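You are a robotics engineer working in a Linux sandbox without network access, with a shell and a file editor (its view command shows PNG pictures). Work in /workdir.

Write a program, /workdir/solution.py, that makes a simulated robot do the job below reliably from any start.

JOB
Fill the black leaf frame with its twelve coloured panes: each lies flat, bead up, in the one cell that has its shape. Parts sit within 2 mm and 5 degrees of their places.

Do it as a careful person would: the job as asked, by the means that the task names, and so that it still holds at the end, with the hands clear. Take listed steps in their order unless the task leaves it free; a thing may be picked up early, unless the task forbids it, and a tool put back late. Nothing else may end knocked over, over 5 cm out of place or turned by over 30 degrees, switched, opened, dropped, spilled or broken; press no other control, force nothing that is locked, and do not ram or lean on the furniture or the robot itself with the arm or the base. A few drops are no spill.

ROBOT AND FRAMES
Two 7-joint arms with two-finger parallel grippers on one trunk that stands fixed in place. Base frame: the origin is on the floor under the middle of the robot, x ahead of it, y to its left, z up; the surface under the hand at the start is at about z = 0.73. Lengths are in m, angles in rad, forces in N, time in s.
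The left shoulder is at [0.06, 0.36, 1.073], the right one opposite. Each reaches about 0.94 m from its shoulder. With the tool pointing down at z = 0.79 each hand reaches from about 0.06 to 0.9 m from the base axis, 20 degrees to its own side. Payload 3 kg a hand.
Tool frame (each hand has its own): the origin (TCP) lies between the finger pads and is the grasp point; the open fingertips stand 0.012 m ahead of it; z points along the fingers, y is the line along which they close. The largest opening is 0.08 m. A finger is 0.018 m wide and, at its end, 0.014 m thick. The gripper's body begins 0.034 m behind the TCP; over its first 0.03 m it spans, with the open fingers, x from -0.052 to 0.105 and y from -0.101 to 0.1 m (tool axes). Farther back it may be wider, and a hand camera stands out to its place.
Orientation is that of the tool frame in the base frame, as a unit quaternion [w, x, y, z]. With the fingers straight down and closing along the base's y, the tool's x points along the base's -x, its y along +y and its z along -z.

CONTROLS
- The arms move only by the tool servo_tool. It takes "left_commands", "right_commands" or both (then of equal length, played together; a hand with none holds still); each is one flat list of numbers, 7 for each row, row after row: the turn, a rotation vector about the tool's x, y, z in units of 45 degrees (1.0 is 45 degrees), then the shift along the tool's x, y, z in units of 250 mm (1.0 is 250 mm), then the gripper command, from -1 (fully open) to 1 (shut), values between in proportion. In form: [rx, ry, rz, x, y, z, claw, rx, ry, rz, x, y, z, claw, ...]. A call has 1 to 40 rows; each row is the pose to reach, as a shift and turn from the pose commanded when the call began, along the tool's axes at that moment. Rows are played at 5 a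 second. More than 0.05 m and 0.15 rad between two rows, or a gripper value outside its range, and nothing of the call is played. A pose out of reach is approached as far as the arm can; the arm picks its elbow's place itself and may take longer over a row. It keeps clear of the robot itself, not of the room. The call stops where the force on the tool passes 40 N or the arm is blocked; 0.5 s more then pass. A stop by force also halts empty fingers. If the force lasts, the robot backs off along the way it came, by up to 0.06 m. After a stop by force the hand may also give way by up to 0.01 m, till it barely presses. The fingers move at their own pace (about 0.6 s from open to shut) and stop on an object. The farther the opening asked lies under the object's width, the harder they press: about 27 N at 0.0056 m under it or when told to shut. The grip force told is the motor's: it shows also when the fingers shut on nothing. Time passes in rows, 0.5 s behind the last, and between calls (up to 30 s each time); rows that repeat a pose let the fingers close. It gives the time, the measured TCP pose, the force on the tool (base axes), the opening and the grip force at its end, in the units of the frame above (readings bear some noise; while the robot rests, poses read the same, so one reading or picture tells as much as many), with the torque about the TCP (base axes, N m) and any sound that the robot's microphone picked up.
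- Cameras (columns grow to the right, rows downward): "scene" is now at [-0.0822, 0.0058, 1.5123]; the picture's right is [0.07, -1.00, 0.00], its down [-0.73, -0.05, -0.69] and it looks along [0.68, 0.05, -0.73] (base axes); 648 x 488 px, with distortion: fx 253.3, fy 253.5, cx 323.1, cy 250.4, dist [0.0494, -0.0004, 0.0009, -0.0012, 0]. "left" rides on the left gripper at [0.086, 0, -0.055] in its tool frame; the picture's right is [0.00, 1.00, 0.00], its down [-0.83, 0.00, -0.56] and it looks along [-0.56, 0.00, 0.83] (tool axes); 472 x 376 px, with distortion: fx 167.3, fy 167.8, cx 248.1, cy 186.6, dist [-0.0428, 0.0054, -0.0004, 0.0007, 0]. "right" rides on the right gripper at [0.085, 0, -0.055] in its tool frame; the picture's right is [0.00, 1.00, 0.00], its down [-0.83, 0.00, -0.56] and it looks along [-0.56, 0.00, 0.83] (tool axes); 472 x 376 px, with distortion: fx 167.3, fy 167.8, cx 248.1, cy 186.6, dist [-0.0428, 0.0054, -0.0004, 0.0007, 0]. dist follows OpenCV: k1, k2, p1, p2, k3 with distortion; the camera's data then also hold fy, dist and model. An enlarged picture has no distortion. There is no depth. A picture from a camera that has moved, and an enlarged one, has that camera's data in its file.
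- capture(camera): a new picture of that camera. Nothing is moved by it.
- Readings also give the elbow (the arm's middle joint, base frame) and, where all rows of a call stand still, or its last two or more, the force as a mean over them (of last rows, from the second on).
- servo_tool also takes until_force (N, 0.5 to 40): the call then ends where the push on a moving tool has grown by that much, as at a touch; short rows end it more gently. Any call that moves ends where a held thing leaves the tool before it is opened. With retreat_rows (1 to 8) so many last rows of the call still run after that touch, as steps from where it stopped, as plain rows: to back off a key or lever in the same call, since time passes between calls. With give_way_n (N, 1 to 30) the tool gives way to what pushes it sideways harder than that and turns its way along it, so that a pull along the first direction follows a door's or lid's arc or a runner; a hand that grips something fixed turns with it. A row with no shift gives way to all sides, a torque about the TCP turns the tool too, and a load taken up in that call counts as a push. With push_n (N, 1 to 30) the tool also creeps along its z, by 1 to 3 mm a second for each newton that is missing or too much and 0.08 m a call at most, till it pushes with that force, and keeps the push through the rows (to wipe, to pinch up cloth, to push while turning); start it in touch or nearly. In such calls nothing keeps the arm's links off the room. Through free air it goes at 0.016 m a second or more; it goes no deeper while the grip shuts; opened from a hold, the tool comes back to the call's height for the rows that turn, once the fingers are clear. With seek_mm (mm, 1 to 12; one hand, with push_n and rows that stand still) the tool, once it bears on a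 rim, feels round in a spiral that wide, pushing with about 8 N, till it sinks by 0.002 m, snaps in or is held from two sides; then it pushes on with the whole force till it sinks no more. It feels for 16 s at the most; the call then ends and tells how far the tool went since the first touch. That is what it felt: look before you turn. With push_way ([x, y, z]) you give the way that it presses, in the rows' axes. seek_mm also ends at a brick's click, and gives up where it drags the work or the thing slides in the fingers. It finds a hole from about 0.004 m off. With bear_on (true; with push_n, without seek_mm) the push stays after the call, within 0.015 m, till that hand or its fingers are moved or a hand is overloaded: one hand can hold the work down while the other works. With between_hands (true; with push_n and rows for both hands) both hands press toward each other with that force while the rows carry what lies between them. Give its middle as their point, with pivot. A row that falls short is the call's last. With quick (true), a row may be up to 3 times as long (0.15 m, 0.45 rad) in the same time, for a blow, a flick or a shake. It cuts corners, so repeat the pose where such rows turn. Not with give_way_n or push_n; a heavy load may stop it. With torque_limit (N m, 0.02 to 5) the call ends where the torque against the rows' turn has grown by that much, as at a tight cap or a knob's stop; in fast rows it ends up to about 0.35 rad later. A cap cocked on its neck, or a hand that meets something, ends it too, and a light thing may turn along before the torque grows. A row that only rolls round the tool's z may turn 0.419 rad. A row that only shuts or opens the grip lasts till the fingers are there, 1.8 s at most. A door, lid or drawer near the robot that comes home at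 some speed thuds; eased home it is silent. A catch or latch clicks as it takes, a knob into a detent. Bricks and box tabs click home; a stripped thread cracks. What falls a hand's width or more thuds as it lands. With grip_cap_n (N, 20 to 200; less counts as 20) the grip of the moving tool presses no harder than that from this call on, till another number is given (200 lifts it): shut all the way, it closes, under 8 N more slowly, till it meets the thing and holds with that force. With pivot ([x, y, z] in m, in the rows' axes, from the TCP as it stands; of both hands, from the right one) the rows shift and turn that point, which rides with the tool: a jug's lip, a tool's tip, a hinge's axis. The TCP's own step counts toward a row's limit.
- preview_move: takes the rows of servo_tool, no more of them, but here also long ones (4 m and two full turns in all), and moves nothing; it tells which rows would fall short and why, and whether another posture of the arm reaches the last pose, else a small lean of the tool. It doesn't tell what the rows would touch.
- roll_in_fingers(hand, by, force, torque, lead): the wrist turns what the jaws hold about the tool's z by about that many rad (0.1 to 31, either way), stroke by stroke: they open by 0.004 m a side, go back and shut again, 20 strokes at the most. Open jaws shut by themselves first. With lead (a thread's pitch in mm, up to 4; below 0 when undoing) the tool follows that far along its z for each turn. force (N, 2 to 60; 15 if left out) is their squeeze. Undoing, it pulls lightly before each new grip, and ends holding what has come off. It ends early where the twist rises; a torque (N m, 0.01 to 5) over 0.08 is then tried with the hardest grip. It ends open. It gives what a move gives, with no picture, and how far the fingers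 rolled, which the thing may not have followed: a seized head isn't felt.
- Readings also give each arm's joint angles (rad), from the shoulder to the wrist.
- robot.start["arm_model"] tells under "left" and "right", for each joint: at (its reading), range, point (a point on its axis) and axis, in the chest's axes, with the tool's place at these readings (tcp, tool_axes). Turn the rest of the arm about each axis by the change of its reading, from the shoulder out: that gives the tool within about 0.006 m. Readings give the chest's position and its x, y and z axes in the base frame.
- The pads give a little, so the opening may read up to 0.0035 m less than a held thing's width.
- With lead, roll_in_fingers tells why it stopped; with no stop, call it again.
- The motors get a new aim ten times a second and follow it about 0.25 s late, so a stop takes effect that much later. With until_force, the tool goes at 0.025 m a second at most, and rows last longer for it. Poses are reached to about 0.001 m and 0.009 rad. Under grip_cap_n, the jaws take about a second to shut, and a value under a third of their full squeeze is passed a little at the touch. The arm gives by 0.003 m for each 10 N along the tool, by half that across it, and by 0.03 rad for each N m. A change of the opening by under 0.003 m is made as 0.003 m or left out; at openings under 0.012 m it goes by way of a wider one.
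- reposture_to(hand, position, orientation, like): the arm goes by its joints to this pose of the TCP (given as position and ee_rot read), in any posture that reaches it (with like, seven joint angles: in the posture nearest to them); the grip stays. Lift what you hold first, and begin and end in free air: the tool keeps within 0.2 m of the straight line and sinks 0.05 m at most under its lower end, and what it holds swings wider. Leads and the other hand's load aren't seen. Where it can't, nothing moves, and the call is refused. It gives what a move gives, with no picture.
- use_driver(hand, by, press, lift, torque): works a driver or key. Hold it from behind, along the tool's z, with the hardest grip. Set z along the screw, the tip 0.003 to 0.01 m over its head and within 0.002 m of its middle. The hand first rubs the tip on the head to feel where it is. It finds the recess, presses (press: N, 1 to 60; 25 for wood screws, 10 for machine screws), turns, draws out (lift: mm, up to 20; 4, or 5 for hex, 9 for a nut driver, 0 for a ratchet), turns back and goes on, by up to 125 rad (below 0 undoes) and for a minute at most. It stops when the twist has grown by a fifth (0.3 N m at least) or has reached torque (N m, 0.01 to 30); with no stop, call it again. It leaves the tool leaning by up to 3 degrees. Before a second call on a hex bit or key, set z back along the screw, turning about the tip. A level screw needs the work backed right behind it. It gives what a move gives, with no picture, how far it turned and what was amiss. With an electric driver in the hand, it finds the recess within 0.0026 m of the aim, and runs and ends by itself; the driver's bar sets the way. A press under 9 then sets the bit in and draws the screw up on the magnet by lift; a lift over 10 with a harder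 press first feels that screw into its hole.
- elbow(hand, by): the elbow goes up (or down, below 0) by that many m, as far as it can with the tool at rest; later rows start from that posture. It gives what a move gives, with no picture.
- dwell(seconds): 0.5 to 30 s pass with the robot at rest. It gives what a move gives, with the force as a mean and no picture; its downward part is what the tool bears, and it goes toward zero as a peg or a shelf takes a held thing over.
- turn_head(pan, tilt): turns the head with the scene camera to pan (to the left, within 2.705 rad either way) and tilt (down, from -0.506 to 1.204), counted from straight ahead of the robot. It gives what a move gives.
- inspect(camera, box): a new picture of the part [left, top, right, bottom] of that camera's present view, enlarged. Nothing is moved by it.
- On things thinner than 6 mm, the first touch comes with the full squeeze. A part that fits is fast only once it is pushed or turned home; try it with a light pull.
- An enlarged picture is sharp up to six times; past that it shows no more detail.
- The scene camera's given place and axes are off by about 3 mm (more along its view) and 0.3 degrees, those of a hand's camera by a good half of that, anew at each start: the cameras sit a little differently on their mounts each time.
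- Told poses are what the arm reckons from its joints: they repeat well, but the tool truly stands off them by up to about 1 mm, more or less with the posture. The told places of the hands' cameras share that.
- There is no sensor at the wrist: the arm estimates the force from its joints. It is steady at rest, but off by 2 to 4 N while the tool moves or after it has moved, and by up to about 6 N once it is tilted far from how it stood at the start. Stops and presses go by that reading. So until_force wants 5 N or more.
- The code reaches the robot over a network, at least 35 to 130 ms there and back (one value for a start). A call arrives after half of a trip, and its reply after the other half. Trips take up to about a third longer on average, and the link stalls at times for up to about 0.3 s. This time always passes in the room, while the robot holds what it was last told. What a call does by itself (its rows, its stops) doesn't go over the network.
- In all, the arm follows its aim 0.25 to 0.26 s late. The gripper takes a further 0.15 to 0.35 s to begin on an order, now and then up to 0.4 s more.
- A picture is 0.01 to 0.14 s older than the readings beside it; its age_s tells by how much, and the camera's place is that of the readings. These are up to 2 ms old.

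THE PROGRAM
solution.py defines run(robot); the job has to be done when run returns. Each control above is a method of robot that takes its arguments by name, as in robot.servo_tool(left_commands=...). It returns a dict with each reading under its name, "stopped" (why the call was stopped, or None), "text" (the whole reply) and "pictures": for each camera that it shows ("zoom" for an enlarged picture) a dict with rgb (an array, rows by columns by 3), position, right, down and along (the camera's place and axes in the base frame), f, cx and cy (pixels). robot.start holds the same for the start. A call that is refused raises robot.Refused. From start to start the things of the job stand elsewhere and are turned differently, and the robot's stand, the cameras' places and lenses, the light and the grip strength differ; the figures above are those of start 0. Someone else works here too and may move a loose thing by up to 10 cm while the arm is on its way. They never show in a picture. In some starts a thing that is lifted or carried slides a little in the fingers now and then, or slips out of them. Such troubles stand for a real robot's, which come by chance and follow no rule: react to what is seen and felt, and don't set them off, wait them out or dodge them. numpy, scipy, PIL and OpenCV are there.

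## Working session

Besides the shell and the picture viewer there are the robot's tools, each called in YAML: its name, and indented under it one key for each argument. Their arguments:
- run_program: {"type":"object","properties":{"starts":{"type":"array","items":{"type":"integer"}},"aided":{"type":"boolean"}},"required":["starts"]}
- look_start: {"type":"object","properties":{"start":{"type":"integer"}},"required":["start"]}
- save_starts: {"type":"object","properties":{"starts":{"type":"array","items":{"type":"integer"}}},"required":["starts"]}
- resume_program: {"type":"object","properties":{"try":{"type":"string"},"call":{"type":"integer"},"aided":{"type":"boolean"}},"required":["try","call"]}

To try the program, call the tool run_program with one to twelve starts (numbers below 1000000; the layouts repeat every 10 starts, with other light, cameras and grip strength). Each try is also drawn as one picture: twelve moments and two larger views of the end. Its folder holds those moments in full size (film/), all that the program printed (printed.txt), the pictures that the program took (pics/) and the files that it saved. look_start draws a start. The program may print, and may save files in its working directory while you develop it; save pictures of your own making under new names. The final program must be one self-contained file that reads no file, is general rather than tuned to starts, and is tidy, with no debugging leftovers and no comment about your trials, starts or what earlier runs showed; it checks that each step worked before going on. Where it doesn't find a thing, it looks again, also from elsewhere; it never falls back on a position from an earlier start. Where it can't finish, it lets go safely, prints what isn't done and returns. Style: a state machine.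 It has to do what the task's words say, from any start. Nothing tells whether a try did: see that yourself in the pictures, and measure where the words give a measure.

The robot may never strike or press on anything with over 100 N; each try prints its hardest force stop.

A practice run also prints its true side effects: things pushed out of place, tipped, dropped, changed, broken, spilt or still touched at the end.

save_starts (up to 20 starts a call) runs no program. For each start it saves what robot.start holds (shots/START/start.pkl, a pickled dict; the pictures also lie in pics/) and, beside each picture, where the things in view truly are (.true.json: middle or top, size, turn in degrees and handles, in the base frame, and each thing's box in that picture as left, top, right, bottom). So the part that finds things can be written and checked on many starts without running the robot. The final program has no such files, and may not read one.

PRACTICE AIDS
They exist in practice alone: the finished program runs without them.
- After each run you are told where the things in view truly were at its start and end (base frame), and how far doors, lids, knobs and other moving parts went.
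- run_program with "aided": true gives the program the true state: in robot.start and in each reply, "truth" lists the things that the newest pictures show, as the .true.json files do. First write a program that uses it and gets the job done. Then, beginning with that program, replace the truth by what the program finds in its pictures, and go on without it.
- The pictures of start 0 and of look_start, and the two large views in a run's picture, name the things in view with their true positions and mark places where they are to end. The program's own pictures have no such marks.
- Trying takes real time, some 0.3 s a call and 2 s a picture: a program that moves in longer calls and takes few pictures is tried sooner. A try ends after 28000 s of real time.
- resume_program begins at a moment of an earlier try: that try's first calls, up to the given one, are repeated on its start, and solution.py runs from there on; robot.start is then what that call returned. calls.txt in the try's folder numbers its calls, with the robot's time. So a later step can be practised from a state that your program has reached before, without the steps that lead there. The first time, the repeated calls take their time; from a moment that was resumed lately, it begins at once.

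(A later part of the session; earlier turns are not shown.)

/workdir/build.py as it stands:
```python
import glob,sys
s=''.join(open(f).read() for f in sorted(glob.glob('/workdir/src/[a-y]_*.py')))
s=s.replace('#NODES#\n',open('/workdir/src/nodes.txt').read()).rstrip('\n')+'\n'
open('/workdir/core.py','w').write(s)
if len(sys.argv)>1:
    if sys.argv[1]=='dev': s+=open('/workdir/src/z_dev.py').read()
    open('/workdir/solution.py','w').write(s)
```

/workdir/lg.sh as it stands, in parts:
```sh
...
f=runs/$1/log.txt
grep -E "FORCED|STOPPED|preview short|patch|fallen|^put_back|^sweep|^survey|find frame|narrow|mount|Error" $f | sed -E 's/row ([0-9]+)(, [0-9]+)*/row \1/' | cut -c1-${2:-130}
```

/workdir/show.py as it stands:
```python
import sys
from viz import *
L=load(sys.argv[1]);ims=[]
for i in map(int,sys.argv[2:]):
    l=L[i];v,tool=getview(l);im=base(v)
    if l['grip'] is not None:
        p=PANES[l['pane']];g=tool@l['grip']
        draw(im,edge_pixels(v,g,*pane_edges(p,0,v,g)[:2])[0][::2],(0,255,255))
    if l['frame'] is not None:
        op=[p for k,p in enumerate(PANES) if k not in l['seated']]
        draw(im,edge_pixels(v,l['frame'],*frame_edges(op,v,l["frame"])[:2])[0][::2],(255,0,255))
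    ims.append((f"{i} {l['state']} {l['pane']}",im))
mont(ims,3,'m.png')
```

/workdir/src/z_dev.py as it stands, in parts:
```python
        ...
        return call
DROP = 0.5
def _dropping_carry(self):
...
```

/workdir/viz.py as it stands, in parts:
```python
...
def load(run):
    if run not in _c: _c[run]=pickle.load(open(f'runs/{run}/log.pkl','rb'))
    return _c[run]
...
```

View /workdir/runs/013_start53/film.png

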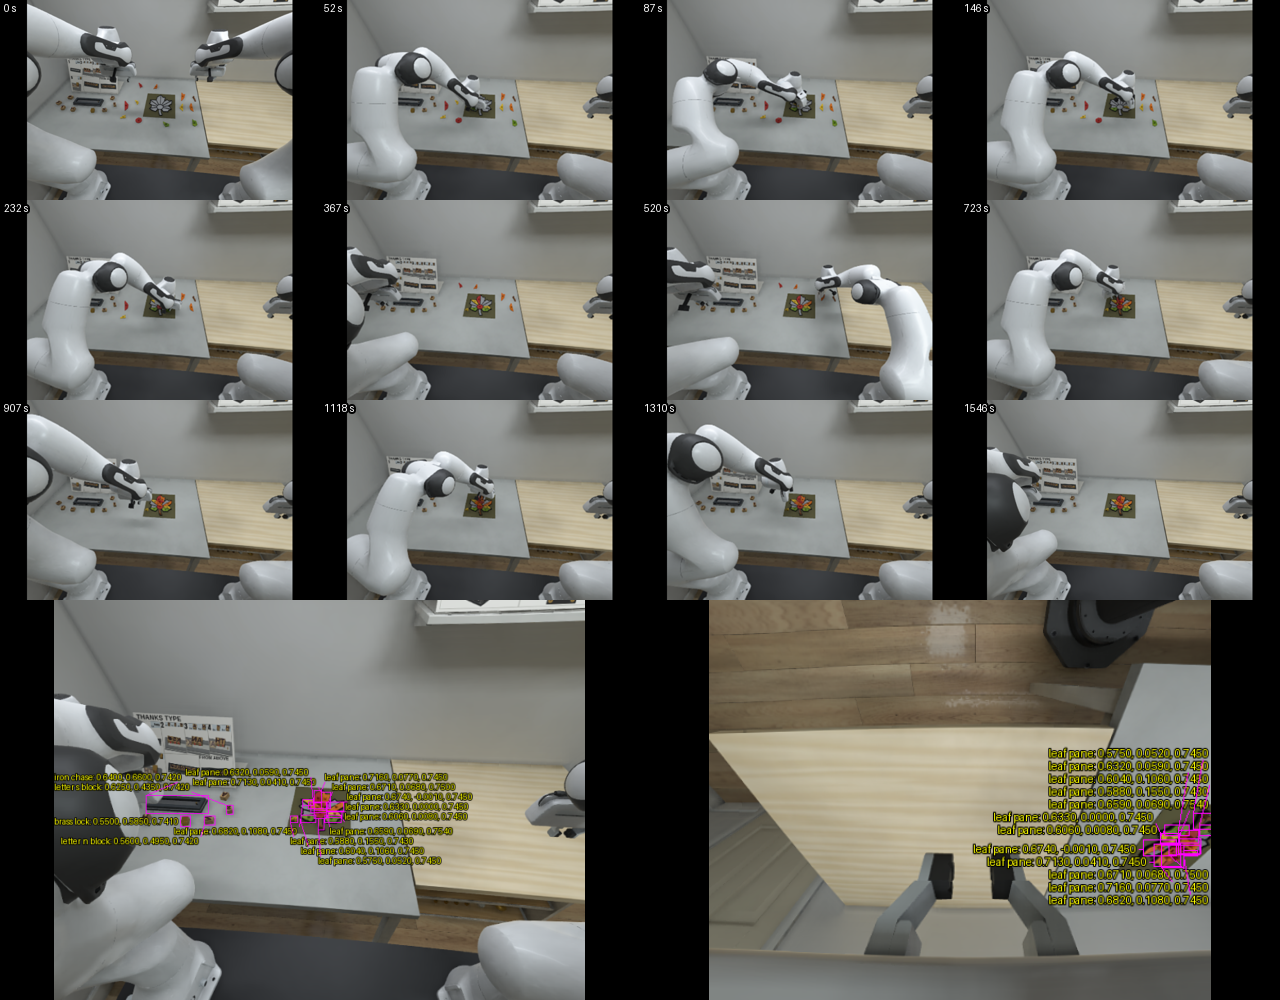

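```bash
cd /workdir && cat viz.py pv.py; sed -n '244,247p;459,474p;542,553p' runs/013_start53/log.txt | cut -c1-120
```

```text
from core import *
from PIL import Image, ImageDraw
def overlay(view,pane,pose,size=240,edges=None,img=None,margin=12):
    pts,dirs,_=(edges or (lambda v,p:pane_edges(pane,0,v,p)))(view,pose)
    px,nr=edge_pixels(view,pose,pts,dirs)
    lo=np.maximum(px.min(0)-margin,0);hi=np.minimum(px.max(0)+margin,view.grey.shape[::-1]);c=(lo+hi)/2;h=(hi-lo).max()/2;s=size/(2*h)
    M=np.array([[s,0,size/2-s*c[0]],[0,s,size/2-s*c[1]]])
    rgb=np.clip(view.rgb,0,255)*(1-0.4*(view.hidden>0))[...,None]
    im=cv2.warpAffine(rgb.astype(np.uint8),M,(size,size),flags=cv2.INTER_CUBIC)
    image=view.rgb
    off,found=find_steps(image,px,nr,2.0)
    for p,o,f in list(zip(px,off,found))[::2]:
        q=(M[:,:2]@p+M[:,2])
        cv2.circle(im,(int(q[0]*16),int(q[1]*16)),8,(0,0,255) if f and abs(o)<0.75 else (255,0,255),-1,shift=4)
    return im
def mont(ims,nc,out):
    h,w=ims[0][1].shape[:2];W=Image.new('RGB',(w*nc,h*((len(ims)+nc-1)//nc)))
    for k,(t,i) in enumerate(ims):
        i=Image.fromarray(i);ImageDraw.Draw(i).text((2,2),t,fill=(0,255,255));W.paste(i,((k%nc)*w,(k//nc)*h))
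    W.save(out)
import pickle
_c={}
def load(run):
    if run not in _c: _c[run]=pickle.load(open(f'runs/{run}/log.pkl','rb'))
    return _c[run]
def getview(l):
    pic=dict(l['pic']);pic['rgb']=cv2.imdecode(pic['png'],1);v=View(pic,l['mount']);tool=None
    if l['arm'] and l['state']!='survey':
        tool=v.told@np.linalg.inv(l['cit']);v.hidden|=v.mask(tool,solids=hand_solids(l['width']))
    return v,tool
def draw(im,px,col,M=None):
    for p in px:
        q=p if M is None else M[:,:2]@p+M[:,2]
        cv2.circle(im,(int(q[0]*16),int(q[1]*16)),6,col,-1,shift=4)
def base(v): return np.ascontiguousarray((np.clip(v.rgb,0,255)*(1-0.3*(v.hidden>0))[...,None]).astype(np.uint8))
import sys
from viz import *
ims=[]
for a in sys.argv[1:]:
    run,i=a.split(':');run=[r for r in __import__('os').listdir('runs') if r.endswith('_start'+run)][-1] if '_' not in run else run
    l=load(run)[int(i)];v,_=getview(l)
    im=np.clip(v.rgb,0,255).astype(np.uint8);s=300/max(im.shape[:2]);im=cv2.resize(im,None,fx=s,fy=s,interpolation=cv2.INTER_AREA)
    o=np.zeros((250,300,3),np.uint8);o[:min(250,im.shape[0]),:im.shape[1]]=im[:250]
    ims.append((f"{a} {l['state']} {l['pane']}",o))
mont(ims,4,'m.png')
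approach call 197 t 317.40 cpu 48.80 pane 8 left h 292 tilt 0 cost 0.05 
   pic 47
   look 0.10 29 [9.44 -10.14 -2.99 28.59 -3.29 -106.32]
   fallen 0.83 122 [574.43 162.34 722.89] 66.16
approach call 360 t 655.00 cpu 142.74 pane 3 left h 112 tilt 0 cost 0.09 
   pic 96
   look 0.97 470 [-0.60 0.17 -0.33 2.72 -7.80 -7.26]
grasp call 362 t 659.70 cpu 143.04
carry call 364 t 664.00 cpu 143.06 J [0.10 0.74 0.06 1.88 -0.07 0.52 -0.97]
   FORCED DROP [684.24 16.96 784.71]
recover call 366 t 669.00 cpu 143.08
choose call 368 t 671.20 cpu 143.09 J [0.68 0.85 -0.23 1.49 0.23 0.83 0.78]
look_around call 368 t 671.20 cpu 143.09
   pic 97
   patch [0.69 0.05 0.74]
choose call 370 t 672.20 cpu 143.41 J [0.69 0.80 -0.23 1.50 0.22 0.86 0.79]
approach call 371 t 672.20 cpu 143.43 pane 3 left h 338 tilt 0 cost 0.62 
   pic 98
   look 0.20 85 [11.23 21.57 -7.05 47.98 -59.16 272.23]
   fallen 0.56 153 [686.52 49.36 743.25] 34.24
approach call 430 t 853.10 cpu 218.19 pane 7 right h 68 tilt 0 cost 0.07 
   pic 116
   look 0.95 427 [-0.23 0.46 0.11 5.13 5.17 10.83]
grasp call 433 t 860.40 cpu 218.51
carry call 435 t 864.50 cpu 218.53 J [0.19 1.10 0.18 1.19 -0.20 0.87 -0.79]
   FORCED DROP [658.31 119.99 785.39]
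recover call 437 t 869.50 cpu 218.54
choose call 439 t 871.60 cpu 218.55 J [0.71 1.03 -0.06 1.12 0.07 0.99 1.02]
look_around call 439 t 871.60 cpu 218.55
   pic 117
choose call 441 t 872.60 cpu 218.82 J [0.72 0.99 -0.07 1.13 0.07 1.02 1.02]
review call 441 t 872.60 cpu 218.88
```

```bash
cd /workdir && python pv.py 53:46 53:47 53:97 53:98 53:99 53:117 53:118 53:48
```

```text
(no output)
```

View /workdir/m.png

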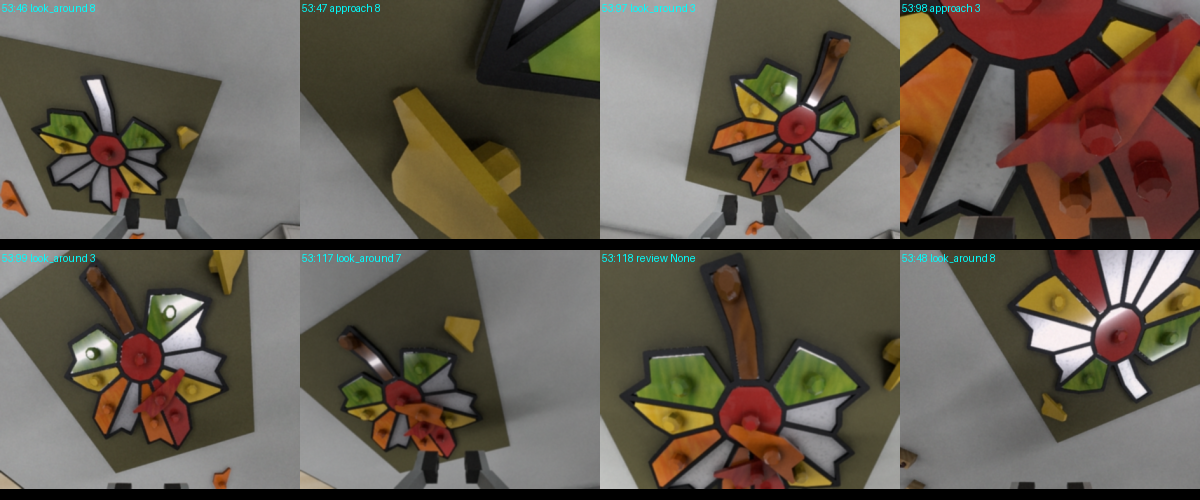

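```bash
cd /workdir && ls runs/013_start53 runs/013_start53/film | head -40; cat moved.py; sed -i 's/^DROP = 0.5/DROP = 0.0/' src/z_dev.py && python build.py dev && grep -n "^DROP" solution.py; python - <<'EOF'
import pickle
L=pickle.load(open('/workdir/runs/013_start89/log.pkl','rb'))
t=L[-1]['truth']
print(type(t)); print(t if not isinstance(t,dict) else {k:(v[:2] if isinstance(v,list) else v) for k,v in t.items()}) if isinstance(t,dict) else print(t[:1], t[12:14])
EOF
```

```text
runs/013_start53:
calls.txt
film
film.png
log.pkl
log.txt
pics
printed.txt
solution.py

runs/013_start53/film:
00_0s.png
01_52s.png
02_87s.png
03_146s.png
04_232s.png
05_367s.png
06_520s.png
07_723s.png
08_907s.png
09_1118s.png
10_1310s.png
11_1546s.png
import pickle,sys,math,numpy as np
for run in sys.argv[1:]:
    L=pickle.load(open(f'runs/{run}/log.pkl','rb'))
    if L[0]['truth'] is None and L[-1]['truth'] is None: continue
    last={};touched=set();out=[]
    for i,l in enumerate(L):
        if l['state'] in('align','look_around','set_down','check'): touched.add(l['pane'])
        for t in l['truth'] or []:
            k=(t['name'],tuple(t['size'][:2]))
            if k in last and math.dist(last[k][:2],t['centre'][:2])>.004 and t['centre'][2]<.742 and last[k][2]<.742 and (i>0 and L[i]['state']!='look_around' and L[i-1]['state']!='set_down'):
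                out.append((i,l['state'],l['pane'],k[0],k[1],last[k][:2],t['centre'][:2]))
            last[k]=t['centre']
    print(run,*out,sep='\n   ')
1409:DROP = 0.0
<class 'list'>
[{'name': 'leaf pane', 'centre': [0.654, -0.04, 0.745], 'size': [0.064, 0.036, 0.019], 'yaw': -90.0, 'tilt': 0, 'foot_top_z': [0.735, 0.754]}] [{'name': 'brass lock', 'centre': [0.6, 0.535, 0.741], 'size': [0.022, 0.032, 0.022], 'yaw': -75.0, 'tilt': 0, 'foot_top_z': [0.73, 0.753]}, {'name': 'letter n block', 'centre': [0.61, 0.445, 0.742], 'size': [0.024, 0.032, 0.023], 'yaw': -165.0, 'tilt': 0, 'foot_top_z': [0.73, 0.753]}]
```

run_program:
  starts: [100,101,102,103,104,105,106,107,108,109]
  aided: true

```text
start 100: the program ran to its end; ended at 391 s after 266 calls; force stops 0; side effects: none; picture: runs/014_start100/film.png
truly, at the start (base frame, m): leaf pane middle [0.533, -0.236, 0.739], turned -11.0 degrees; leaf pane middle [0.715, 0.188, 0.739], turned -173.0 degrees; leaf pane middle [0.701, -0.254, 0.739], turned 141.0 degrees; leaf pane middle [0.872, 0.282, 0.739], turned 135.0 degrees; leaf pane middle [0.841, -0.162, 0.739], turned -102.0 degrees; leaf pane middle [0.682, 0.254, 0.739], turned 85.0 degrees; leaf pane middle [0.695, -0.175, 0.739], turned 38.0 degrees; leaf pane middle [0.845, 0.191, 0.739], turned 32.0 degrees; leaf pane middle [0.528, 0.147, 0.739], turned 112.0 degrees; leaf pane middle [0.484, -0.074, 0.739], turned -82.0 degrees; leaf pane middle [0.599, 0.175, 0.739], turned 68.0 degrees; leaf pane middle [0.795, -0.256, 0.74], turned 71.0 degrees; leaf frame middle [0.71, 0.009, 0.736], turned -90.0 degrees; large silicone mat middle [0.71, 0.01, 0.731], turned -90.0 degrees; letter s block middle [0.675, 0.385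, 0.742], turned -65.0 degrees; letter n block middle [0.61, 0.445, 0.742], turned -165.0 degrees
truly, at the end (base frame, m): leaf pane middle [0.654, -0.041, 0.745], turned -90.0 degrees; leaf pane middle [0.682, -0.048, 0.745], turned -90.0 degrees; leaf pane middle [0.723, -0.049, 0.745], turned -90.0 degrees; leaf pane middle [0.734, -0.039, 0.745], turned -90.0 degrees; leaf pane middle [0.761, -0.007, 0.745], turned -89.0 degrees; leaf pane middle [0.763, 0.029, 0.745], turned -90.0 degrees; leaf pane middle [0.729, 0.059, 0.745], turned -90.0 degrees; leaf pane middle [0.717, 0.067, 0.745], turned -90.0 degrees; leaf pane middle [0.679, 0.062, 0.745], turned -90.0 degrees; leaf pane middle [0.652, 0.058, 0.745], turned -90.0 degrees; leaf pane middle [0.68, 0.01, 0.745], turned -90.0 degrees; leaf pane middle [0.624, 0.003, 0.745], turned -90.0 degrees; brass lock middle [0.6, 0.535, 0.741], turned -75.0 degrees; letter n block middle [0.61, 0.445, 0.742], turned -165.0 degrees; iron chase middle [0.69, 0.61, 0.742], turned -90.0 degrees; letter s block middle [0.675, 0.385, 0.742], turned -65.0 degrees
open [] {'survey': 1, 'approach': 13, 'insert': 12, 'check': 12, 'set_down': 1, 'review': 1}

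start 101: the program ran to its end; ended at 491 s after 319 calls; force stops 0; side effects: none; picture: runs/014_start101/film.png
truly, at the start (base frame, m): leaf pane middle [0.491, -0.153, 0.739], turned 5.0 degrees; leaf pane middle [0.667, 0.217, 0.739], turned -163.0 degrees; leaf pane middle [0.702, -0.253, 0.739], turned 144.0 degrees; leaf pane middle [0.91, 0.139, 0.739], turned 147.0 degrees; leaf pane middle [0.821, -0.159, 0.739], turned -87.0 degrees; leaf pane middle [0.698, 0.28, 0.739], turned 96.0 degrees; leaf pane middle [0.69, -0.174, 0.739], turned 39.0 degrees; leaf pane middle [0.822, 0.199, 0.739], turned 43.0 degrees; leaf pane middle [0.568, 0.255, 0.739], turned 103.0 degrees; leaf pane middle [0.586, -0.174, 0.739], turned -96.0 degrees; leaf pane middle [0.556, 0.172, 0.739], turned 73.0 degrees; leaf pane middle [0.855, -0.244, 0.74], turned 73.0 degrees; leaf frame middle [0.71, 0.009, 0.736], turned -90.0 degrees; large silicone mat middle [0.71, 0.01, 0.731], turned -90.0 degrees; letter s block middle [0.675, 0.385, 0.742], turned -65.0 degrees; letter n block middle [0.61, 0.445, 0.742], turned -165.0 degrees
truly, at the end (base frame, m): leaf pane middle [0.654, -0.04, 0.745], turned -90.0 degrees; leaf pane middle [0.681, -0.048, 0.745], turned -90.0 degrees; leaf pane middle [0.723, -0.049, 0.745], turned -90.0 degrees; leaf pane middle [0.734, -0.039, 0.745], turned -90.0 degrees; leaf pane middle [0.762, -0.007, 0.745], turned -90.0 degrees; leaf pane middle [0.763, 0.029, 0.745], turned -90.0 degrees; leaf pane middle [0.73, 0.059, 0.745], turned -90.0 degrees; leaf pane middle [0.717, 0.067, 0.745], turned -90.0 degrees; leaf pane middle [0.679, 0.061, 0.745], turned -90.0 degrees; leaf pane middle [0.652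, 0.058, 0.745], turned -90.0 degrees; leaf pane middle [0.681, 0.01, 0.745], turned -90.0 degrees; leaf pane middle [0.623, 0.003, 0.745], turned -90.0 degrees; brass lock middle [0.6, 0.535, 0.741], turned -75.0 degrees; letter n block middle [0.61, 0.445, 0.742], turned -165.0 degrees; iron chase middle [0.69, 0.61, 0.742], turned -90.0 degrees; letter s block middle [0.675, 0.385, 0.742], turned -65.0 degrees
open [] {'survey': 2, 'approach': 17, 'insert': 12, 'check': 12, 'review': 2, 'set_down': 1}

start 102: the program ran to its end; ended at 432 s after 275 calls; force stops 0; side effects: none; picture: runs/014_start102/film.png
truly, at the start (base frame, m): leaf pane middle [0.533, -0.208, 0.739], turned 1.0 degrees; leaf pane middle [0.69, 0.244, 0.739], turned 160.0 degrees; leaf pane middle [0.655, -0.203, 0.739], turned 144.0 degrees; leaf pane middle [0.896, 0.24, 0.739], turned 155.0 degrees; leaf pane middle [0.779, -0.12, 0.739], turned -86.0 degrees; leaf pane middle [0.651, 0.327, 0.739], turned 68.0 degrees; leaf pane middle [0.645, -0.125, 0.739], turned 38.0 degrees; leaf pane middle [0.787, 0.257, 0.739], turned 55.0 degrees; leaf pane middle [0.484, 0.232, 0.739], turned 116.0 degrees; leaf pane middle [0.543, -0.12, 0.739], turned -105.0 degrees; leaf pane middle [0.453, 0.101, 0.739], turned 108.0 degrees; leaf pane middle [0.835, -0.189, 0.74], turned 112.0 degrees; leaf frame middle [0.66, 0.059, 0.736], turned -90.0 degrees; large silicone mat middle [0.66, 0.06, 0.731], turned -90.0 degrees; letter s block middle [0.625, 0.435, 0.742], turned -65.0 degrees; letter n block middle [0.56, 0.495, 0.742], turned -165.0 degrees
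truly, at the end (base frame, m): leaf pane middle [0.604, 0.009, 0.745], turned -90.0 degrees; leaf pane middle [0.631, 0.002, 0.745], turned -90.0 degrees; leaf pane middle [0.673, 0.001, 0.745], turned -90.0 degrees; leaf pane middle [0.685, 0.011, 0.745], turned -90.0 degrees; leaf pane middle [0.711, 0.043, 0.745], turned -90.0 degrees; leaf pane middle [0.714, 0.079, 0.745], turned -90.0 degrees; leaf pane middle [0.679, 0.109, 0.745], turned -90.0 degrees; leaf pane middle [0.667, 0.117, 0.745], turned -90.0 degrees; leaf pane middle [0.63, 0.112, 0.745], turned -90.0 degrees; leaf pane middle [0.602, 0.108, 0.745], turned -90.0 degrees; leaf pane middle [0.631, 0.06, 0.745], turned -90.0 degrees; leaf pane middle [0.573, 0.053, 0.745], turned -89.0 degrees; brass lock middle [0.55, 0.585, 0.741], turned -75.0 degrees; letter n block middle [0.56, 0.495, 0.742], turned -165.0 degrees; letter s block middle [0.625, 0.435, 0.742], turned -65.0 degrees; iron chase middle [0.64, 0.66, 0.742], turned -90.0 degrees
open [] {'survey': 1, 'approach': 14, 'insert': 12, 'check': 12, 'set_down': 1, 'review': 1}

start 103: the program ran to its end; ended at 465 s after 291 calls; force stops 0; side effects: none; picture: runs/014_start103/film.png
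truly, at the start (base frame, m): leaf pane middle [0.498, -0.204, 0.739], turned 7.0 degrees; leaf pane middle [0.674, 0.261, 0.739], turned -139.0 degrees; leaf pane middle [0.652, -0.203, 0.739], turned 144.0 degrees; leaf pane middle [0.902, 0.278, 0.739], turned 160.0 degrees; leaf pane middle [0.774, -0.136, 0.739], turned -95.0 degrees; leaf pane middle [0.63, 0.34, 0.739], turned 104.0 degrees; leaf pane middle [0.645, -0.125, 0.739], turned 38.0 degrees; leaf pane middle [0.896, 0.125, 0.739], turned 22.0 degrees; leaf pane middle [0.508, 0.334, 0.739], turned 117.0 degrees; leaf pane middle [0.467, 0.007, 0.739], turned -127.0 degrees; leaf pane middle [0.487, 0.21, 0.739], turned 80.0 degrees; leaf pane middle [0.75, -0.23, 0.74], turned 91.0 degrees; letter s block middle [0.625, 0.435, 0.742], turned -65.0 degrees; leaf frame middle [0.66, 0.059, 0.736], turned -90.0 degrees; large silicone mat middle [0.66, 0.06, 0.731], turned -90.0 degrees; letter n block middle [0.56, 0.495, 0.742], turned -165.0 degrees
truly, at the end (base frame, m): leaf pane middle [0.604, 0.01, 0.745], turned -90.0 degrees; leaf pane middle [0.631, 0.001, 0.745], turned -90.0 degrees; leaf pane middle [0.673, 0.001, 0.745], turned -90.0 degrees; leaf pane middle [0.684, 0.011, 0.745], turned -90.0 degrees; leaf pane middle [0.711, 0.043, 0.745], turned -90.0 degrees; leaf pane middle [0.713, 0.08, 0.745], turned -90.0 degrees; leaf pane middle [0.679, 0.109, 0.745], turned -90.0 degrees; leaf pane middle [0.668, 0.116, 0.745], turned -90.0 degrees; leaf pane middle [0.629, 0.112, 0.745], turned -90.0 degrees; leaf pane middle [0.602, 0.108, 0.745], turned -90.0 degrees; leaf pane middle [0.631, 0.06, 0.745], turned -90.0 degrees; leaf pane middle [0.573, 0.054, 0.745], turned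 -90.0 degrees; brass lock middle [0.55, 0.585, 0.741], turned -75.0 degrees; letter n block middle [0.56, 0.495, 0.742], turned -165.0 degrees; letter s block middle [0.625, 0.435, 0.742], turned -65.0 degrees; iron chase middle [0.64, 0.66, 0.742], turned -90.0 degrees
open [] {'survey': 1, 'approach': 15, 'insert': 12, 'check': 12, 'set_down': 2, 'review': 1}

start 104: the program ran to its end; ended at 468 s after 287 calls; force stops 0; side effects: none; picture: runs/014_start104/film.png
truly, at the start (base frame, m): leaf pane middle [0.544, -0.195, 0.739], turned -17.0 degrees; leaf pane middle [0.686, 0.237, 0.739], turned -169.0 degrees; leaf pane middle [0.652, -0.204, 0.739], turned 144.0 degrees; leaf pane middle [0.887, 0.238, 0.739], turned 122.0 degrees; leaf pane middle [0.878, -0.044, 0.739], turned -93.0 degrees; leaf pane middle [0.63, 0.309, 0.739], turned 81.0 degrees; leaf pane middle [0.645, -0.126, 0.739], turned 38.0 degrees; leaf pane middle [0.777, 0.278, 0.739], turned 49.0 degrees; leaf pane middle [0.518, 0.289, 0.739], turned 113.0 degrees; leaf pane middle [0.434, -0.056, 0.739], turned -76.0 degrees; leaf pane middle [0.474, 0.193, 0.739], turned 54.0 degrees; leaf pane middle [0.756, -0.175, 0.74], turned 120.0 degrees; leaf frame middle [0.66, 0.058, 0.736], turned -90.0 degrees; large silicone mat middle [0.66, 0.06, 0.731], turned -90.0 degrees; letter s block middle [0.625, 0.435, 0.742], turned -65.0 degrees; letter n block middle [0.56, 0.495, 0.742], turned -165.0 degrees
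truly, at the end (base frame, m): leaf pane middle [0.604, 0.01, 0.745], turned -90.0 degrees; leaf pane middle [0.631, 0.001, 0.745], turned -89.0 degrees; leaf pane middle [0.673, 0.001, 0.745], turned -90.0 degrees; leaf pane middle [0.684, 0.01, 0.745], turned -89.0 degrees; leaf pane middle [0.711, 0.042, 0.745], turned -90.0 degrees; leaf pane middle [0.714, 0.079, 0.745], turned -90.0 degrees; leaf pane middle [0.68, 0.109, 0.745], turned -90.0 degrees; leaf pane middle [0.667, 0.116, 0.745], turned -90.0 degrees; leaf pane middle [0.63, 0.112, 0.745], turned -90.0 degrees; leaf pane middle [0.602, 0.108, 0.745], turned -90.0 degrees; leaf pane middle [0.63, 0.06, 0.745], turned -90.0 degrees; leaf pane middle [0.574, 0.053, 0.745], turned -89.0 degrees; brass lock middle [0.55, 0.585, 0.741], turned -75.0 degrees; letter n block middle [0.56, 0.495, 0.742], turned -165.0 degrees; letter s block middle [0.625, 0.435, 0.742], turned -65.0 degrees; iron chase middle [0.64, 0.66, 0.742], turned -90.0 degrees
open [] {'survey': 1, 'approach': 14, 'insert': 12, 'check': 12, 'set_down': 2, 'review': 1}

start 105: the program ran to its end; ended at 442 s after 284 calls; force stops 0; side effects: none; picture: runs/014_start105/film.png
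truly, at the start (base frame, m): leaf pane middle [0.452, -0.172, 0.739], turned -10.0 degrees; leaf pane middle [0.654, 0.229, 0.739], turned -156.0 degrees; leaf pane middle [0.652, -0.203, 0.739], turned 144.0 degrees; leaf pane middle [0.897, 0.255, 0.739], turned 164.0 degrees; leaf pane middle [0.825, -0.112, 0.739], turned -80.0 degrees; leaf pane middle [0.654, 0.323, 0.739], turned 113.0 degrees; leaf pane middle [0.645, -0.125, 0.739], turned 38.0 degrees; leaf pane middle [0.786, 0.281, 0.739], turned 40.0 degrees; leaf pane middle [0.548, 0.328, 0.739], turned 66.0 degrees; leaf pane middle [0.538, -0.119, 0.739], turned -102.0 degrees; leaf pane middle [0.525, 0.229, 0.739], turned 77.0 degrees; leaf pane middle [0.801, -0.184, 0.74], turned 92.0 degrees; leaf frame middle [0.66, 0.059, 0.736], turned -90.0 degrees; large silicone mat middle [0.66, 0.06, 0.731], turned -90.0 degrees; letter s block middle [0.625, 0.435, 0.742], turned -65.0 degrees; letter n block middle [0.56, 0.495, 0.742], turned -165.0 degrees
truly, at the end (base frame, m): leaf pane middle [0.604, 0.01, 0.745], turned -90.0 degrees; leaf pane middle [0.631, 0.002, 0.745], turned -90.0 degrees; leaf pane middle [0.673, 0.001, 0.745], turned -90.0 degrees; leaf pane middle [0.684, 0.011, 0.745], turned -90.0 degrees; leaf pane middle [0.711, 0.043, 0.745], turned -90.0 degrees; leaf pane middle [0.713, 0.079, 0.745], turned -90.0 degrees; leaf pane middle [0.679, 0.109, 0.745], turned -90.0 degrees; leaf pane middle [0.667, 0.117, 0.745], turned -90.0 degrees; leaf pane middle [0.629, 0.112, 0.745], turned -90.0 degrees; leaf pane middle [0.602, 0.108, 0.745], turned -90.0 degrees; leaf pane middle [0.631, 0.06, 0.745], turned -90.0 degrees; leaf pane middle [0.574, 0.053, 0.745],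 turned -90.0 degrees; brass lock middle [0.55, 0.585, 0.741], turned -75.0 degrees; letter n block middle [0.56, 0.495, 0.742], turned -165.0 degrees; letter s block middle [0.625, 0.435, 0.742], turned -65.0 degrees; iron chase middle [0.64, 0.66, 0.742], turned -90.0 degrees
open [] {'survey': 1, 'approach': 15, 'insert': 12, 'check': 12, 'look_around': 1, 'set_down': 1, 'review': 1}

start 106: the program ran to its end; ended at 491 s after 314 calls; force stops 0; side effects: none; picture: runs/014_start106/film.png
truly, at the start (base frame, m): leaf pane middle [0.588, -0.239, 0.739], turned 0.0 degrees; leaf pane middle [0.659, 0.23, 0.739], turned -145.0 degrees; leaf pane middle [0.702, -0.253, 0.739], turned 144.0 degrees; leaf pane middle [0.808, 0.285, 0.739], turned 151.0 degrees; leaf pane middle [0.85, -0.161, 0.739], turned -94.0 degrees; leaf pane middle [0.692, 0.309, 0.739], turned 91.0 degrees; leaf pane middle [0.709, -0.174, 0.739], turned 37.0 degrees; leaf pane middle [0.863, 0.191, 0.739], turned 30.0 degrees; leaf pane middle [0.544, 0.24, 0.739], turned 109.0 degrees; leaf pane middle [0.537, -0.122, 0.739], turned -87.0 degrees; leaf pane middle [0.473, 0.069, 0.739], turned 104.0 degrees; leaf pane middle [0.884, -0.235, 0.74], turned 108.0 degrees; leaf frame middle [0.71, 0.009, 0.736], turned -90.0 degrees; large silicone mat middle [0.71, 0.01, 0.731], turned -90.0 degrees; letter s block middle [0.675, 0.385, 0.742], turned -65.0 degrees; letter a block middle [0.75, 0.43, 0.742], turned 80.0 degrees
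truly, at the end (base frame, m): leaf pane middle [0.655, -0.04, 0.745], turned -90.0 degrees; leaf pane middle [0.681, -0.048, 0.745], turned -90.0 degrees; leaf pane middle [0.723, -0.049, 0.745], turned -90.0 degrees; leaf pane middle [0.734, -0.039, 0.745], turned -89.0 degrees; leaf pane middle [0.761, -0.008, 0.745], turned -90.0 degrees; leaf pane middle [0.763, 0.03, 0.745], turned -90.0 degrees; leaf pane middle [0.729, 0.059, 0.745], turned -90.0 degrees; leaf pane middle [0.718, 0.067, 0.745], turned -90.0 degrees; leaf pane middle [0.68, 0.062, 0.745], turned -90.0 degrees; leaf pane middle [0.652, 0.058, 0.745], turned -90.0 degrees; leaf pane middle [0.681, 0.01, 0.745], turned -90.0 degrees; leaf pane middle [0.623, 0.004, 0.745], turned -90.0 degrees; brass lock middle [0.6, 0.535, 0.741], turned -75.0 degrees; letter n block middle [0.61, 0.445, 0.742], turned -165.0 degrees; iron chase middle [0.69, 0.61, 0.742], turned -90.0 degrees; letter s block middle [0.675, 0.385, 0.742], turned -65.0 degrees
open [] {'survey': 1, 'approach': 16, 'insert': 12, 'check': 12, 'set_down': 3, 'put_back': 1, 'review': 1}

start 107: the program ran to its end; ended at 524 s after 320 calls; force stops 0; side effects: none; picture: runs/014_start107/film.png
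truly, at the start (base frame, m): leaf pane middle [0.558, -0.264, 0.739], turned -3.0 degrees; leaf pane middle [0.701, 0.185, 0.739], turned -160.0 degrees; leaf pane middle [0.727, -0.258, 0.739], turned 144.0 degrees; leaf pane middle [0.876, 0.303, 0.739], turned 108.0 degrees; leaf pane middle [0.829, -0.158, 0.739], turned -98.0 degrees; leaf pane middle [0.696, 0.289, 0.739], turned 79.0 degrees; leaf pane middle [0.687, -0.175, 0.739], turned 39.0 degrees; leaf pane middle [0.822, 0.196, 0.739], turned 31.0 degrees; leaf pane middle [0.522, 0.19, 0.739], turned 123.0 degrees; leaf pane middle [0.505, -0.089, 0.739], turned -123.0 degrees; leaf pane middle [0.502, 0.087, 0.739], turned 49.0 degrees; leaf pane middle [0.922, -0.219, 0.74], turned 102.0 degrees; leaf frame middle [0.71, 0.008, 0.736], turned -90.0 degrees; large silicone mat middle [0.71, 0.01, 0.731], turned -90.0 degrees; letter s block middle [0.675, 0.385, 0.742], turned -65.0 degrees; letter n block middle [0.61, 0.445, 0.742], turned -165.0 degrees
truly, at the end (base frame, m): leaf pane middle [0.654, -0.041, 0.745], turned -90.0 degrees; leaf pane middle [0.681, -0.049, 0.745], turned -89.0 degrees; leaf pane middle [0.723, -0.049, 0.745], turned -90.0 degrees; leaf pane middle [0.734, -0.039, 0.745], turned -90.0 degrees; leaf pane middle [0.761, -0.007, 0.745], turned -90.0 degrees; leaf pane middle [0.763, 0.029, 0.745], turned -90.0 degrees; leaf pane middle [0.73, 0.058, 0.745], turned -90.0 degrees; leaf pane middle [0.717, 0.067, 0.745], turned -90.0 degrees; leaf pane middle [0.679, 0.062, 0.745], turned -90.0 degrees; leaf pane middle [0.652, 0.057, 0.745], turned -90.0 degrees; leaf pane middle [0.681, 0.01, 0.745], turned -90.0 degrees; leaf pane middle [0.623, 0.003, 0.745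], turned -90.0 degrees; brass lock middle [0.6, 0.535, 0.741], turned -75.0 degrees; letter n block middle [0.61, 0.445, 0.742], turned -165.0 degrees; iron chase middle [0.69, 0.61, 0.742], turned -90.0 degrees; letter s block middle [0.675, 0.385, 0.742], turned -65.0 degrees
open [] {'survey': 2, 'approach': 18, 'insert': 12, 'check': 12, 'recover': 1, 'look_around': 1, 'set_down': 1, 'review': 2}

start 108: the program ran to its end; ended at 564 s after 318 calls; force stops 0; side effects: none; picture: runs/014_start108/film.png
truly, at the start (base frame, m): leaf pane middle [0.494, -0.155, 0.739], turned 4.0 degrees; leaf pane middle [0.736, 0.18, 0.739], turned -172.0 degrees; leaf pane middle [0.702, -0.254, 0.739], turned 144.0 degrees; leaf pane middle [0.821, 0.278, 0.739], turned 154.0 degrees; leaf pane middle [0.866, -0.155, 0.739], turned -87.0 degrees; leaf pane middle [0.692, 0.258, 0.739], turned 97.0 degrees; leaf pane middle [0.695, -0.176, 0.739], turned 38.0 degrees; leaf pane middle [0.83, 0.193, 0.739], turned 35.0 degrees; leaf pane middle [0.514, 0.253, 0.739], turned 79.0 degrees; leaf pane middle [0.519, -0.029, 0.739], turned -129.0 degrees; leaf pane middle [0.489, 0.111, 0.739], turned 47.0 degrees; leaf pane middle [0.921, -0.228, 0.74], turned 111.0 degrees; letter s block middle [0.675, 0.385, 0.742], turned -65.0 degrees; leaf frame middle [0.71, 0.008, 0.736], turned -90.0 degrees; large silicone mat middle [0.71, 0.01, 0.731], turned -90.0 degrees; letter n block middle [0.61, 0.445, 0.742], turned -165.0 degrees
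truly, at the end (base frame, m): leaf pane middle [0.672, -0.054, 0.745], turned -83.0 degrees; leaf pane middle [0.698, -0.058, 0.745], turned -83.0 degrees; leaf pane middle [0.74, -0.054, 0.745], turned -84.0 degrees; leaf pane middle [0.75, -0.043, 0.745], turned -83.0 degrees; leaf pane middle [0.773, -0.009, 0.745], turned -84.0 degrees; leaf pane middle [0.771, 0.028, 0.745], turned -84.0 degrees; leaf pane middle [0.734, 0.054, 0.745], turned -84.0 degrees; leaf pane middle [0.722, 0.061, 0.745], turned -84.0 degrees; leaf pane middle [0.685, 0.052, 0.745], turned -84.0 degrees; leaf pane middle [0.657, 0.045, 0.745], turned -84.0 degrees; leaf pane middle [0.691, 0.0, 0.745], turned -84.0 degrees; leaf pane middle [0.636, -0.014, 0.745], turned -84.0 degrees; brass lock middle [0.6, 0.535, 0.741], turned -75.0 degrees; letter n block middle [0.61, 0.445, 0.742], turned -165.0 degrees; iron chase middle [0.69, 0.61, 0.742], turned -90.0 degrees; letter s block middle [0.675, 0.385, 0.742], turned -65.0 degrees
open [] {'survey': 2, 'approach': 20, 'recover': 1, 'look_around': 3, 'insert': 11, 'check': 11, 'set_down': 3, 'put_back': 2, 'review': 1}

start 109: the program ran to its end; ended at 556 s after 305 calls; force stops 0; side effects: none; picture: runs/014_start109/film.png
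truly, at the start (base frame, m): leaf pane middle [0.514, -0.142, 0.739], turned 30.0 degrees; leaf pane middle [0.698, 0.209, 0.739], turned -151.0 degrees; leaf pane middle [0.702, -0.253, 0.739], turned 144.0 degrees; leaf pane middle [0.913, 0.184, 0.739], turned 132.0 degrees; leaf pane middle [0.891, -0.161, 0.739], turned -78.0 degrees; leaf pane middle [0.711, 0.279, 0.739], turned 87.0 degrees; leaf pane middle [0.694, -0.173, 0.739], turned 37.0 degrees; leaf pane middle [0.826, 0.222, 0.739], turned 33.0 degrees; leaf pane middle [0.531, 0.259, 0.739], turned 124.0 degrees; leaf pane middle [0.603, -0.188, 0.739], turned -85.0 degrees; leaf pane middle [0.506, 0.092, 0.739], turned 58.0 degrees; leaf pane middle [0.836, -0.27, 0.74], turned 86.0 degrees; leaf frame middle [0.71, 0.009, 0.736], turned -90.0 degrees; large silicone mat middle [0.71, 0.01, 0.731], turned -90.0 degrees; letter s block middle [0.675, 0.385, 0.742], turned -65.0 degrees
truly, at the end (base frame, m): leaf pane middle [0.654, -0.04, 0.745], turned -90.0 degrees; leaf pane middle [0.681, -0.048, 0.745], turned -90.0 degrees; leaf pane middle [0.723, -0.049, 0.745], turned -90.0 degrees; leaf pane middle [0.734, -0.039, 0.745], turned -89.0 degrees; leaf pane middle [0.761, -0.007, 0.745], turned -89.0 degrees; leaf pane middle [0.764, 0.03, 0.745], turned -90.0 degrees; leaf pane middle [0.729, 0.059, 0.745], turned -90.0 degrees; leaf pane middle [0.717, 0.067, 0.745], turned -90.0 degrees; leaf pane middle [0.679, 0.062, 0.745], turned -90.0 degrees; leaf pane middle [0.652, 0.058, 0.745], turned -90.0 degrees; leaf pane middle [0.68, 0.01, 0.745], turned -90.0 degrees; leaf pane middle [0.623, 0.003, 0.745], turned -89.0 degrees; brass lock middle [0.6, 0.535, 0.741], turned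 -75.0 degrees; letter n block middle [0.61, 0.445, 0.742], turned -165.0 degrees; iron chase middle [0.69, 0.61, 0.742], turned -90.0 degrees; letter s block middle [0.675, 0.385, 0.742], turned -65.0 degrees
open [] {'survey': 1, 'approach': 20, 'insert': 12, 'check': 12, 'look_around': 2, 'recover': 1, 'set_down': 2, 'review': 1}
```

```bash
cd /workdir && python moved.py runs/014_* 2>/dev/null; python moved.py $(ls runs | grep ^014) | cut -c1-150; grep -nE "STOPPED|preview short|patch|fallen|^put_back|^approach|^review|^survey|^drag|^recover|slid|narrow|find frame|mount|Error" runs/014_start108/log.txt | sed -E 's/ cpu [0-9.]+//; s/row ([0-9]+)(, [0-9]+)*/row \1/' | cut -c1-130
```

```text
014_start100
014_start101
   (78, 'approach', 3, 'leaf pane', (0.067, 0.064), [0.91, 0.139], [0.869, 0.151])
014_start102
014_start103
014_start104
014_start105
   (23, 'approach', 7, 'leaf pane', (0.063, 0.055), [0.786, 0.281], [0.786, 0.341])
014_start106
014_start107
   (71, 'approach', 11, 'leaf pane', (0.025, 0.056), [0.922, -0.219], [0.88, -0.227])
014_start108
   (60, 'approach', 11, 'leaf pane', (0.025, 0.056), [0.921, -0.228], [0.874, -0.236])
   (65, 'set_down', 11, 'leaf frame', (0.193, 0.239), [0.71, 0.008], [0.721, 0.001])
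014_start109
   (39, 'approach', 1, 'leaf pane', (0.058, 0.027), [0.698, 0.209], [0.612, 0.232])
2:survey call 0 t 0
5:   find frame 0.84 1932 [677.50 10.29 736.72]
16:   mount [0.88 1.38 1.92 1.02 1.22 1.43] [85.12 -0.06 -54.61] [1.15 -0.64 0.19] [680.97 9.53 736.53] 1.33
18:approach call 15 t 40.10 pane 9 left h 68 tilt 0 cost 0.06 
25:     slid? 0.84 0.85
29:   STOPPED call 23 stopped in row 6 (left hand): the held thing left the tool; the commanded pose is now the measured one
30:recover call 23 t 56.00
35:approach call 28 t 59.70 pane 9 left h 248 tilt 0 cost 0.04 
39:approach call 32 t 66.90 pane 1 left h 68 tilt 0 cost 0.06 
61:approach call 47 t 87.30 pane 10 left h 22 tilt 0 cost 0.07 
83:approach call 62 t 110.90 pane 0 left h 248 tilt 0 cost 0.11 
105:approach call 77 t 132.70 pane 8 left h 292 tilt 0 cost 0.11 
127:approach call 94 t 161.30 pane 3 left h 112 tilt 0 cost 0.10 
134:     slid? 0.83 0.84
154:approach call 111 t 186.40 pane 5 left h 158 tilt 0 cost 0.14 
176:approach call 127 t 212.10 pane 7 left h 248 tilt 0 cost 0.32 
207:   mount [1.01 0.17 -1.29 -2.61 1.12 1.51] [85.04 -0.04 -54.51] [0.53 -0.99 -0.20] [680.47 9.12 736.18] 1.01
209:approach call 156 t 269.80 pane 2 right h 292 tilt 0 cost 0.10 
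231:approach call 171 t 292.00 pane 6 right h 68 tilt 0 cost 0.25 
257:approach call 188 t 316.50 pane 4 right h 292 tilt 20 cost 1.87 [0.69 -0.17]
260:   fallen 0.85 232 [867.54 -152.16 730.78] 0.49
267:approach call 200 t 346.00 pane 4 right h 158 tilt 0 cost 0.09 
286:     narrow 1.00 65
291:approach call 216 t 366.40 pane 11 right h 79 tilt 40 cost 2.65 [0.89 -0.23]
294:drag call 219 t 374.40
297:approach call 223 t 381.70 pane 11 right h 68 tilt 20 cost 1.40 
300:   fallen 0.85 190 [890.61 -226.15 728.75] 0.36
305:     slid? 0.68 0.79
307:     narrow 1.00 68
312:     slid? 0.70 0.81
314:     narrow 0.00 0
317:put_back call 235 t 410.40
321:     slid? 0.05 0.25
323:   STOPPED call 239 stopped in row 1 (right hand): the force on the tool changed by as much as was asked; the commanded pose n
325:approach call 242 t 426.10 pane 11 right h 68 tilt 20 cost 1.39 
328:   fallen 0.88 176 [868.72 -224.33 729.88] 0.54
330:approach call 245 t 428.60 pane 11 right h 248 tilt -10 cost 0.92 
338:     narrow 0.26 64
341:put_back call 254 t 453.90
349:   find frame 0.83 42 [695.59 -4.44 735.79]
353:   find frame 1.00 38 [695.59 -3.86 736.60]
355:survey call 265 t 471.90
358:   find frame 0.70 348 [692.04 -1.40 736.09]
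360:approach call 271 t 482.30 pane 11 right h 22 tilt 20 cost 1.16 
372:     narrow 1.00 60
381:     narrow 1.00 26
386:review call 289 t 519.90
414:approach call 304 t 524.30 pane 8 right h 112 tilt 0 cost 0.02 
418:approach call 310 t 547.40 pane 5 left h 22 tilt 0 cost 0.16 
425:   find frame 0.53 194 [693.96 -0.98 737.18]
```

```bash
cd /workdir && sed -n '291,345p' runs/014_start108/log.txt | sed -E 's/ cpu [0-9.]+//' | cut -c1-150; python - <<'EOF'
import pickle
L=pickle.load(open('/workdir/runs/014_start108/log.pkl','rb'))
for i in range(58,72):
    l=L[i]
    print(i,l['state'],[(t['name'][5:],t['centre'],t['yaw'],t['tilt']) for t in l['truth'] if t['name']=='leaf frame' or (t['name']=='leaf pane' and t['size'][0]<.03)])
EOF
python show.py 014_start108 61 62 63 64 65 66
```

```text
approach call 216 t 366.40 pane 11 right h 79 tilt 40 cost 2.65 [0.89 -0.23]
   pic 59
   look 0.93 176 [0.88 1.55 -1.46 7.98 10.62 9.10]
drag call 219 t 374.40
   drag [1.80 -0.10 5.40] [1.23 0.05 -0.40 3.42 5.79 1.30]
choose call 222 t 381.70 J [-0.09 1.14 0.20 1.30 -1.00 0.04 -2.40]
approach call 223 t 381.70 pane 11 right h 68 tilt 20 cost 1.40 
   pic 60
   look 0.85 190 [0.50 -0.00 -1.12 -12.46 -6.01 6.67]
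   fallen 0.85 190 [890.61 -226.15 728.75] 0.36
grasp call 225 t 385.90
carry call 227 t 397.40 J [-0.04 1.39 0.44 0.82 -0.70 0.69 -2.66]
align call 230 t 406.90
   pic 61
     slid? 0.68 0.79
     grip 0.79 48 [-6.81 0.24 20.05] [0.69 0.24 0.49 8.40 62.50 -34.70]
     narrow 1.00 68
   pic 62
     frame 1.00 93 [0.54 -2.85 0.22 -0.20 -0.08 -1.01] [0.05 0.09 0.15]
   align 2.11 [-0.30 2.44 28.65 -57.10 24.87 39.33]
   pic 63
     slid? 0.70 0.81
     grip 0.81 83 [23.03 0.74 1.18] [29.84 0.50 -18.87 -5.25 -13.25 -5.82]
     narrow 0.00 0
   pic 64
     frame 1.00 21 [-0.10 -0.27 -0.00 -0.09 0.10 1.83] [0.52 1.37 1.00]
put_back call 235 t 410.40
carry call 235 t 410.40 J [0.46 0.84 0.09 1.61 0.21 0.88 0.81]
set_down call 237 t 420.60 J [-0.09 1.26 0.45 1.03 -0.72 0.68 -2.56]
   pic 65
     slid? 0.05 0.25
     grip 0.25 51 [40.66 0.50 5.47] [17.63 -0.24 4.29 -15.65 230.32 57.24]
   STOPPED call 239 stopped in row 1 (right hand): the force on the tool changed by as much as was asked; the commanded pose now lies on the row's lin
choose call 241 t 426.10 J [-0.10 1.22 0.45 1.05 -0.71 0.69 -2.56]
approach call 242 t 426.10 pane 11 right h 68 tilt 20 cost 1.39 
   pic 66
   look 0.64 121 [4.58 8.36 0.73 51.34 -36.91 288.14]
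   fallen 0.88 176 [868.72 -224.33 729.88] 0.54
choose call 244 t 428.60 J [-0.09 1.24 0.47 0.95 -0.71 0.72 -2.64]
approach call 245 t 428.60 pane 11 right h 248 tilt -10 cost 0.92 
   pic 67
   look 0.90 315 [0.07 -0.34 0.44 -6.31 -13.24 0.16]
grasp call 248 t 443.20
carry call 250 t 447.10 J [0.14 1.32 0.06 0.81 -0.05 0.84 -0.08]
align call 252 t 453.90
   pic 68
     grip 0.86 255 [3.52 -0.03 20.47] [-0.07 -0.03 0.51 -2.36 3.09 5.54]
     narrow 0.26 64
   pic 69
     frame 0.26 64 [-5.07 13.31 -0.12 0.52 -0.20 31.25] [0.11 0.14 0.19]
put_back call 254 t 453.90
carry call 254 t 453.90 J [-0.05 0.93 0.69 1.67 -0.54 0.87 -1.91]
set_down call 257 t 461.70 J [0.13 1.22 0.07 0.90 -0.07 0.84 -0.07]
   pic 70
     grip 0.93 276 [3.46 -0.09 20.63] [-0.06 -0.07 0.16 0.03 4.70 2.27]
58 check [('pane', [0.921, -0.228, 0.74], 111.0, 0), ('frame', [0.71, 0.008, 0.736], -90.0, 0)]
59 approach [('pane', [0.921, -0.228, 0.74], 111.0, 0), ('frame', [0.71, 0.008, 0.736], -90.0, 0)]
60 approach [('pane', [0.874, -0.236, 0.74], 111.0, 0), ('frame', [0.71, 0.008, 0.736], -90.0, 0)]
61 align [('pane', [0.626, 0.004, 0.774], -88.0, 3), ('frame', [0.71, 0.008, 0.736], -90.0, 0)]
62 align [('pane', [0.626, 0.004, 0.774], -88.0, 3), ('frame', [0.71, 0.008, 0.736], -90.0, 0)]
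63 align [('pane', [0.623, 0.003, 0.753], -90.0, 1), ('frame', [0.71, 0.008, 0.736], -90.0, 0)]
64 align [('pane', [0.623, 0.003, 0.753], -90.0, 1), ('frame', [0.71, 0.008, 0.736], -90.0, 0)]
65 set_down [('pane', [0.855, -0.239, 0.75], 127.0, 3), ('frame', [0.721, 0.001, 0.736], -83.0, 0)]
66 approach [('pane', [0.855, -0.238, 0.74], 127.0, 0), ('frame', [0.721, 0.001, 0.736], -83.0, 0)]
67 approach [('pane', [0.855, -0.238, 0.74], 127.0, 0), ('frame', [0.721, 0.001, 0.736], -83.0, 0)]
68 align [('pane', [0.624, 0.002, 0.775], -90.0, 1), ('frame', [0.721, 0.001, 0.736], -83.0, 0)]
69 align [('pane', [0.624, 0.002, 0.775], -91.0, 1), ('frame', [0.721, 0.001, 0.736], -83.0, 0)]
70 set_down [('pane', [0.855, -0.237, 0.776], 127.0, 1), ('frame', [0.721, 0.001, 0.736], -83.0, 0)]
71 look_around [('pane', [0.856, -0.238, 0.74], 126.0, 0), ('frame', [0.721, 0.001, 0.736], -83.0, 0)]
```

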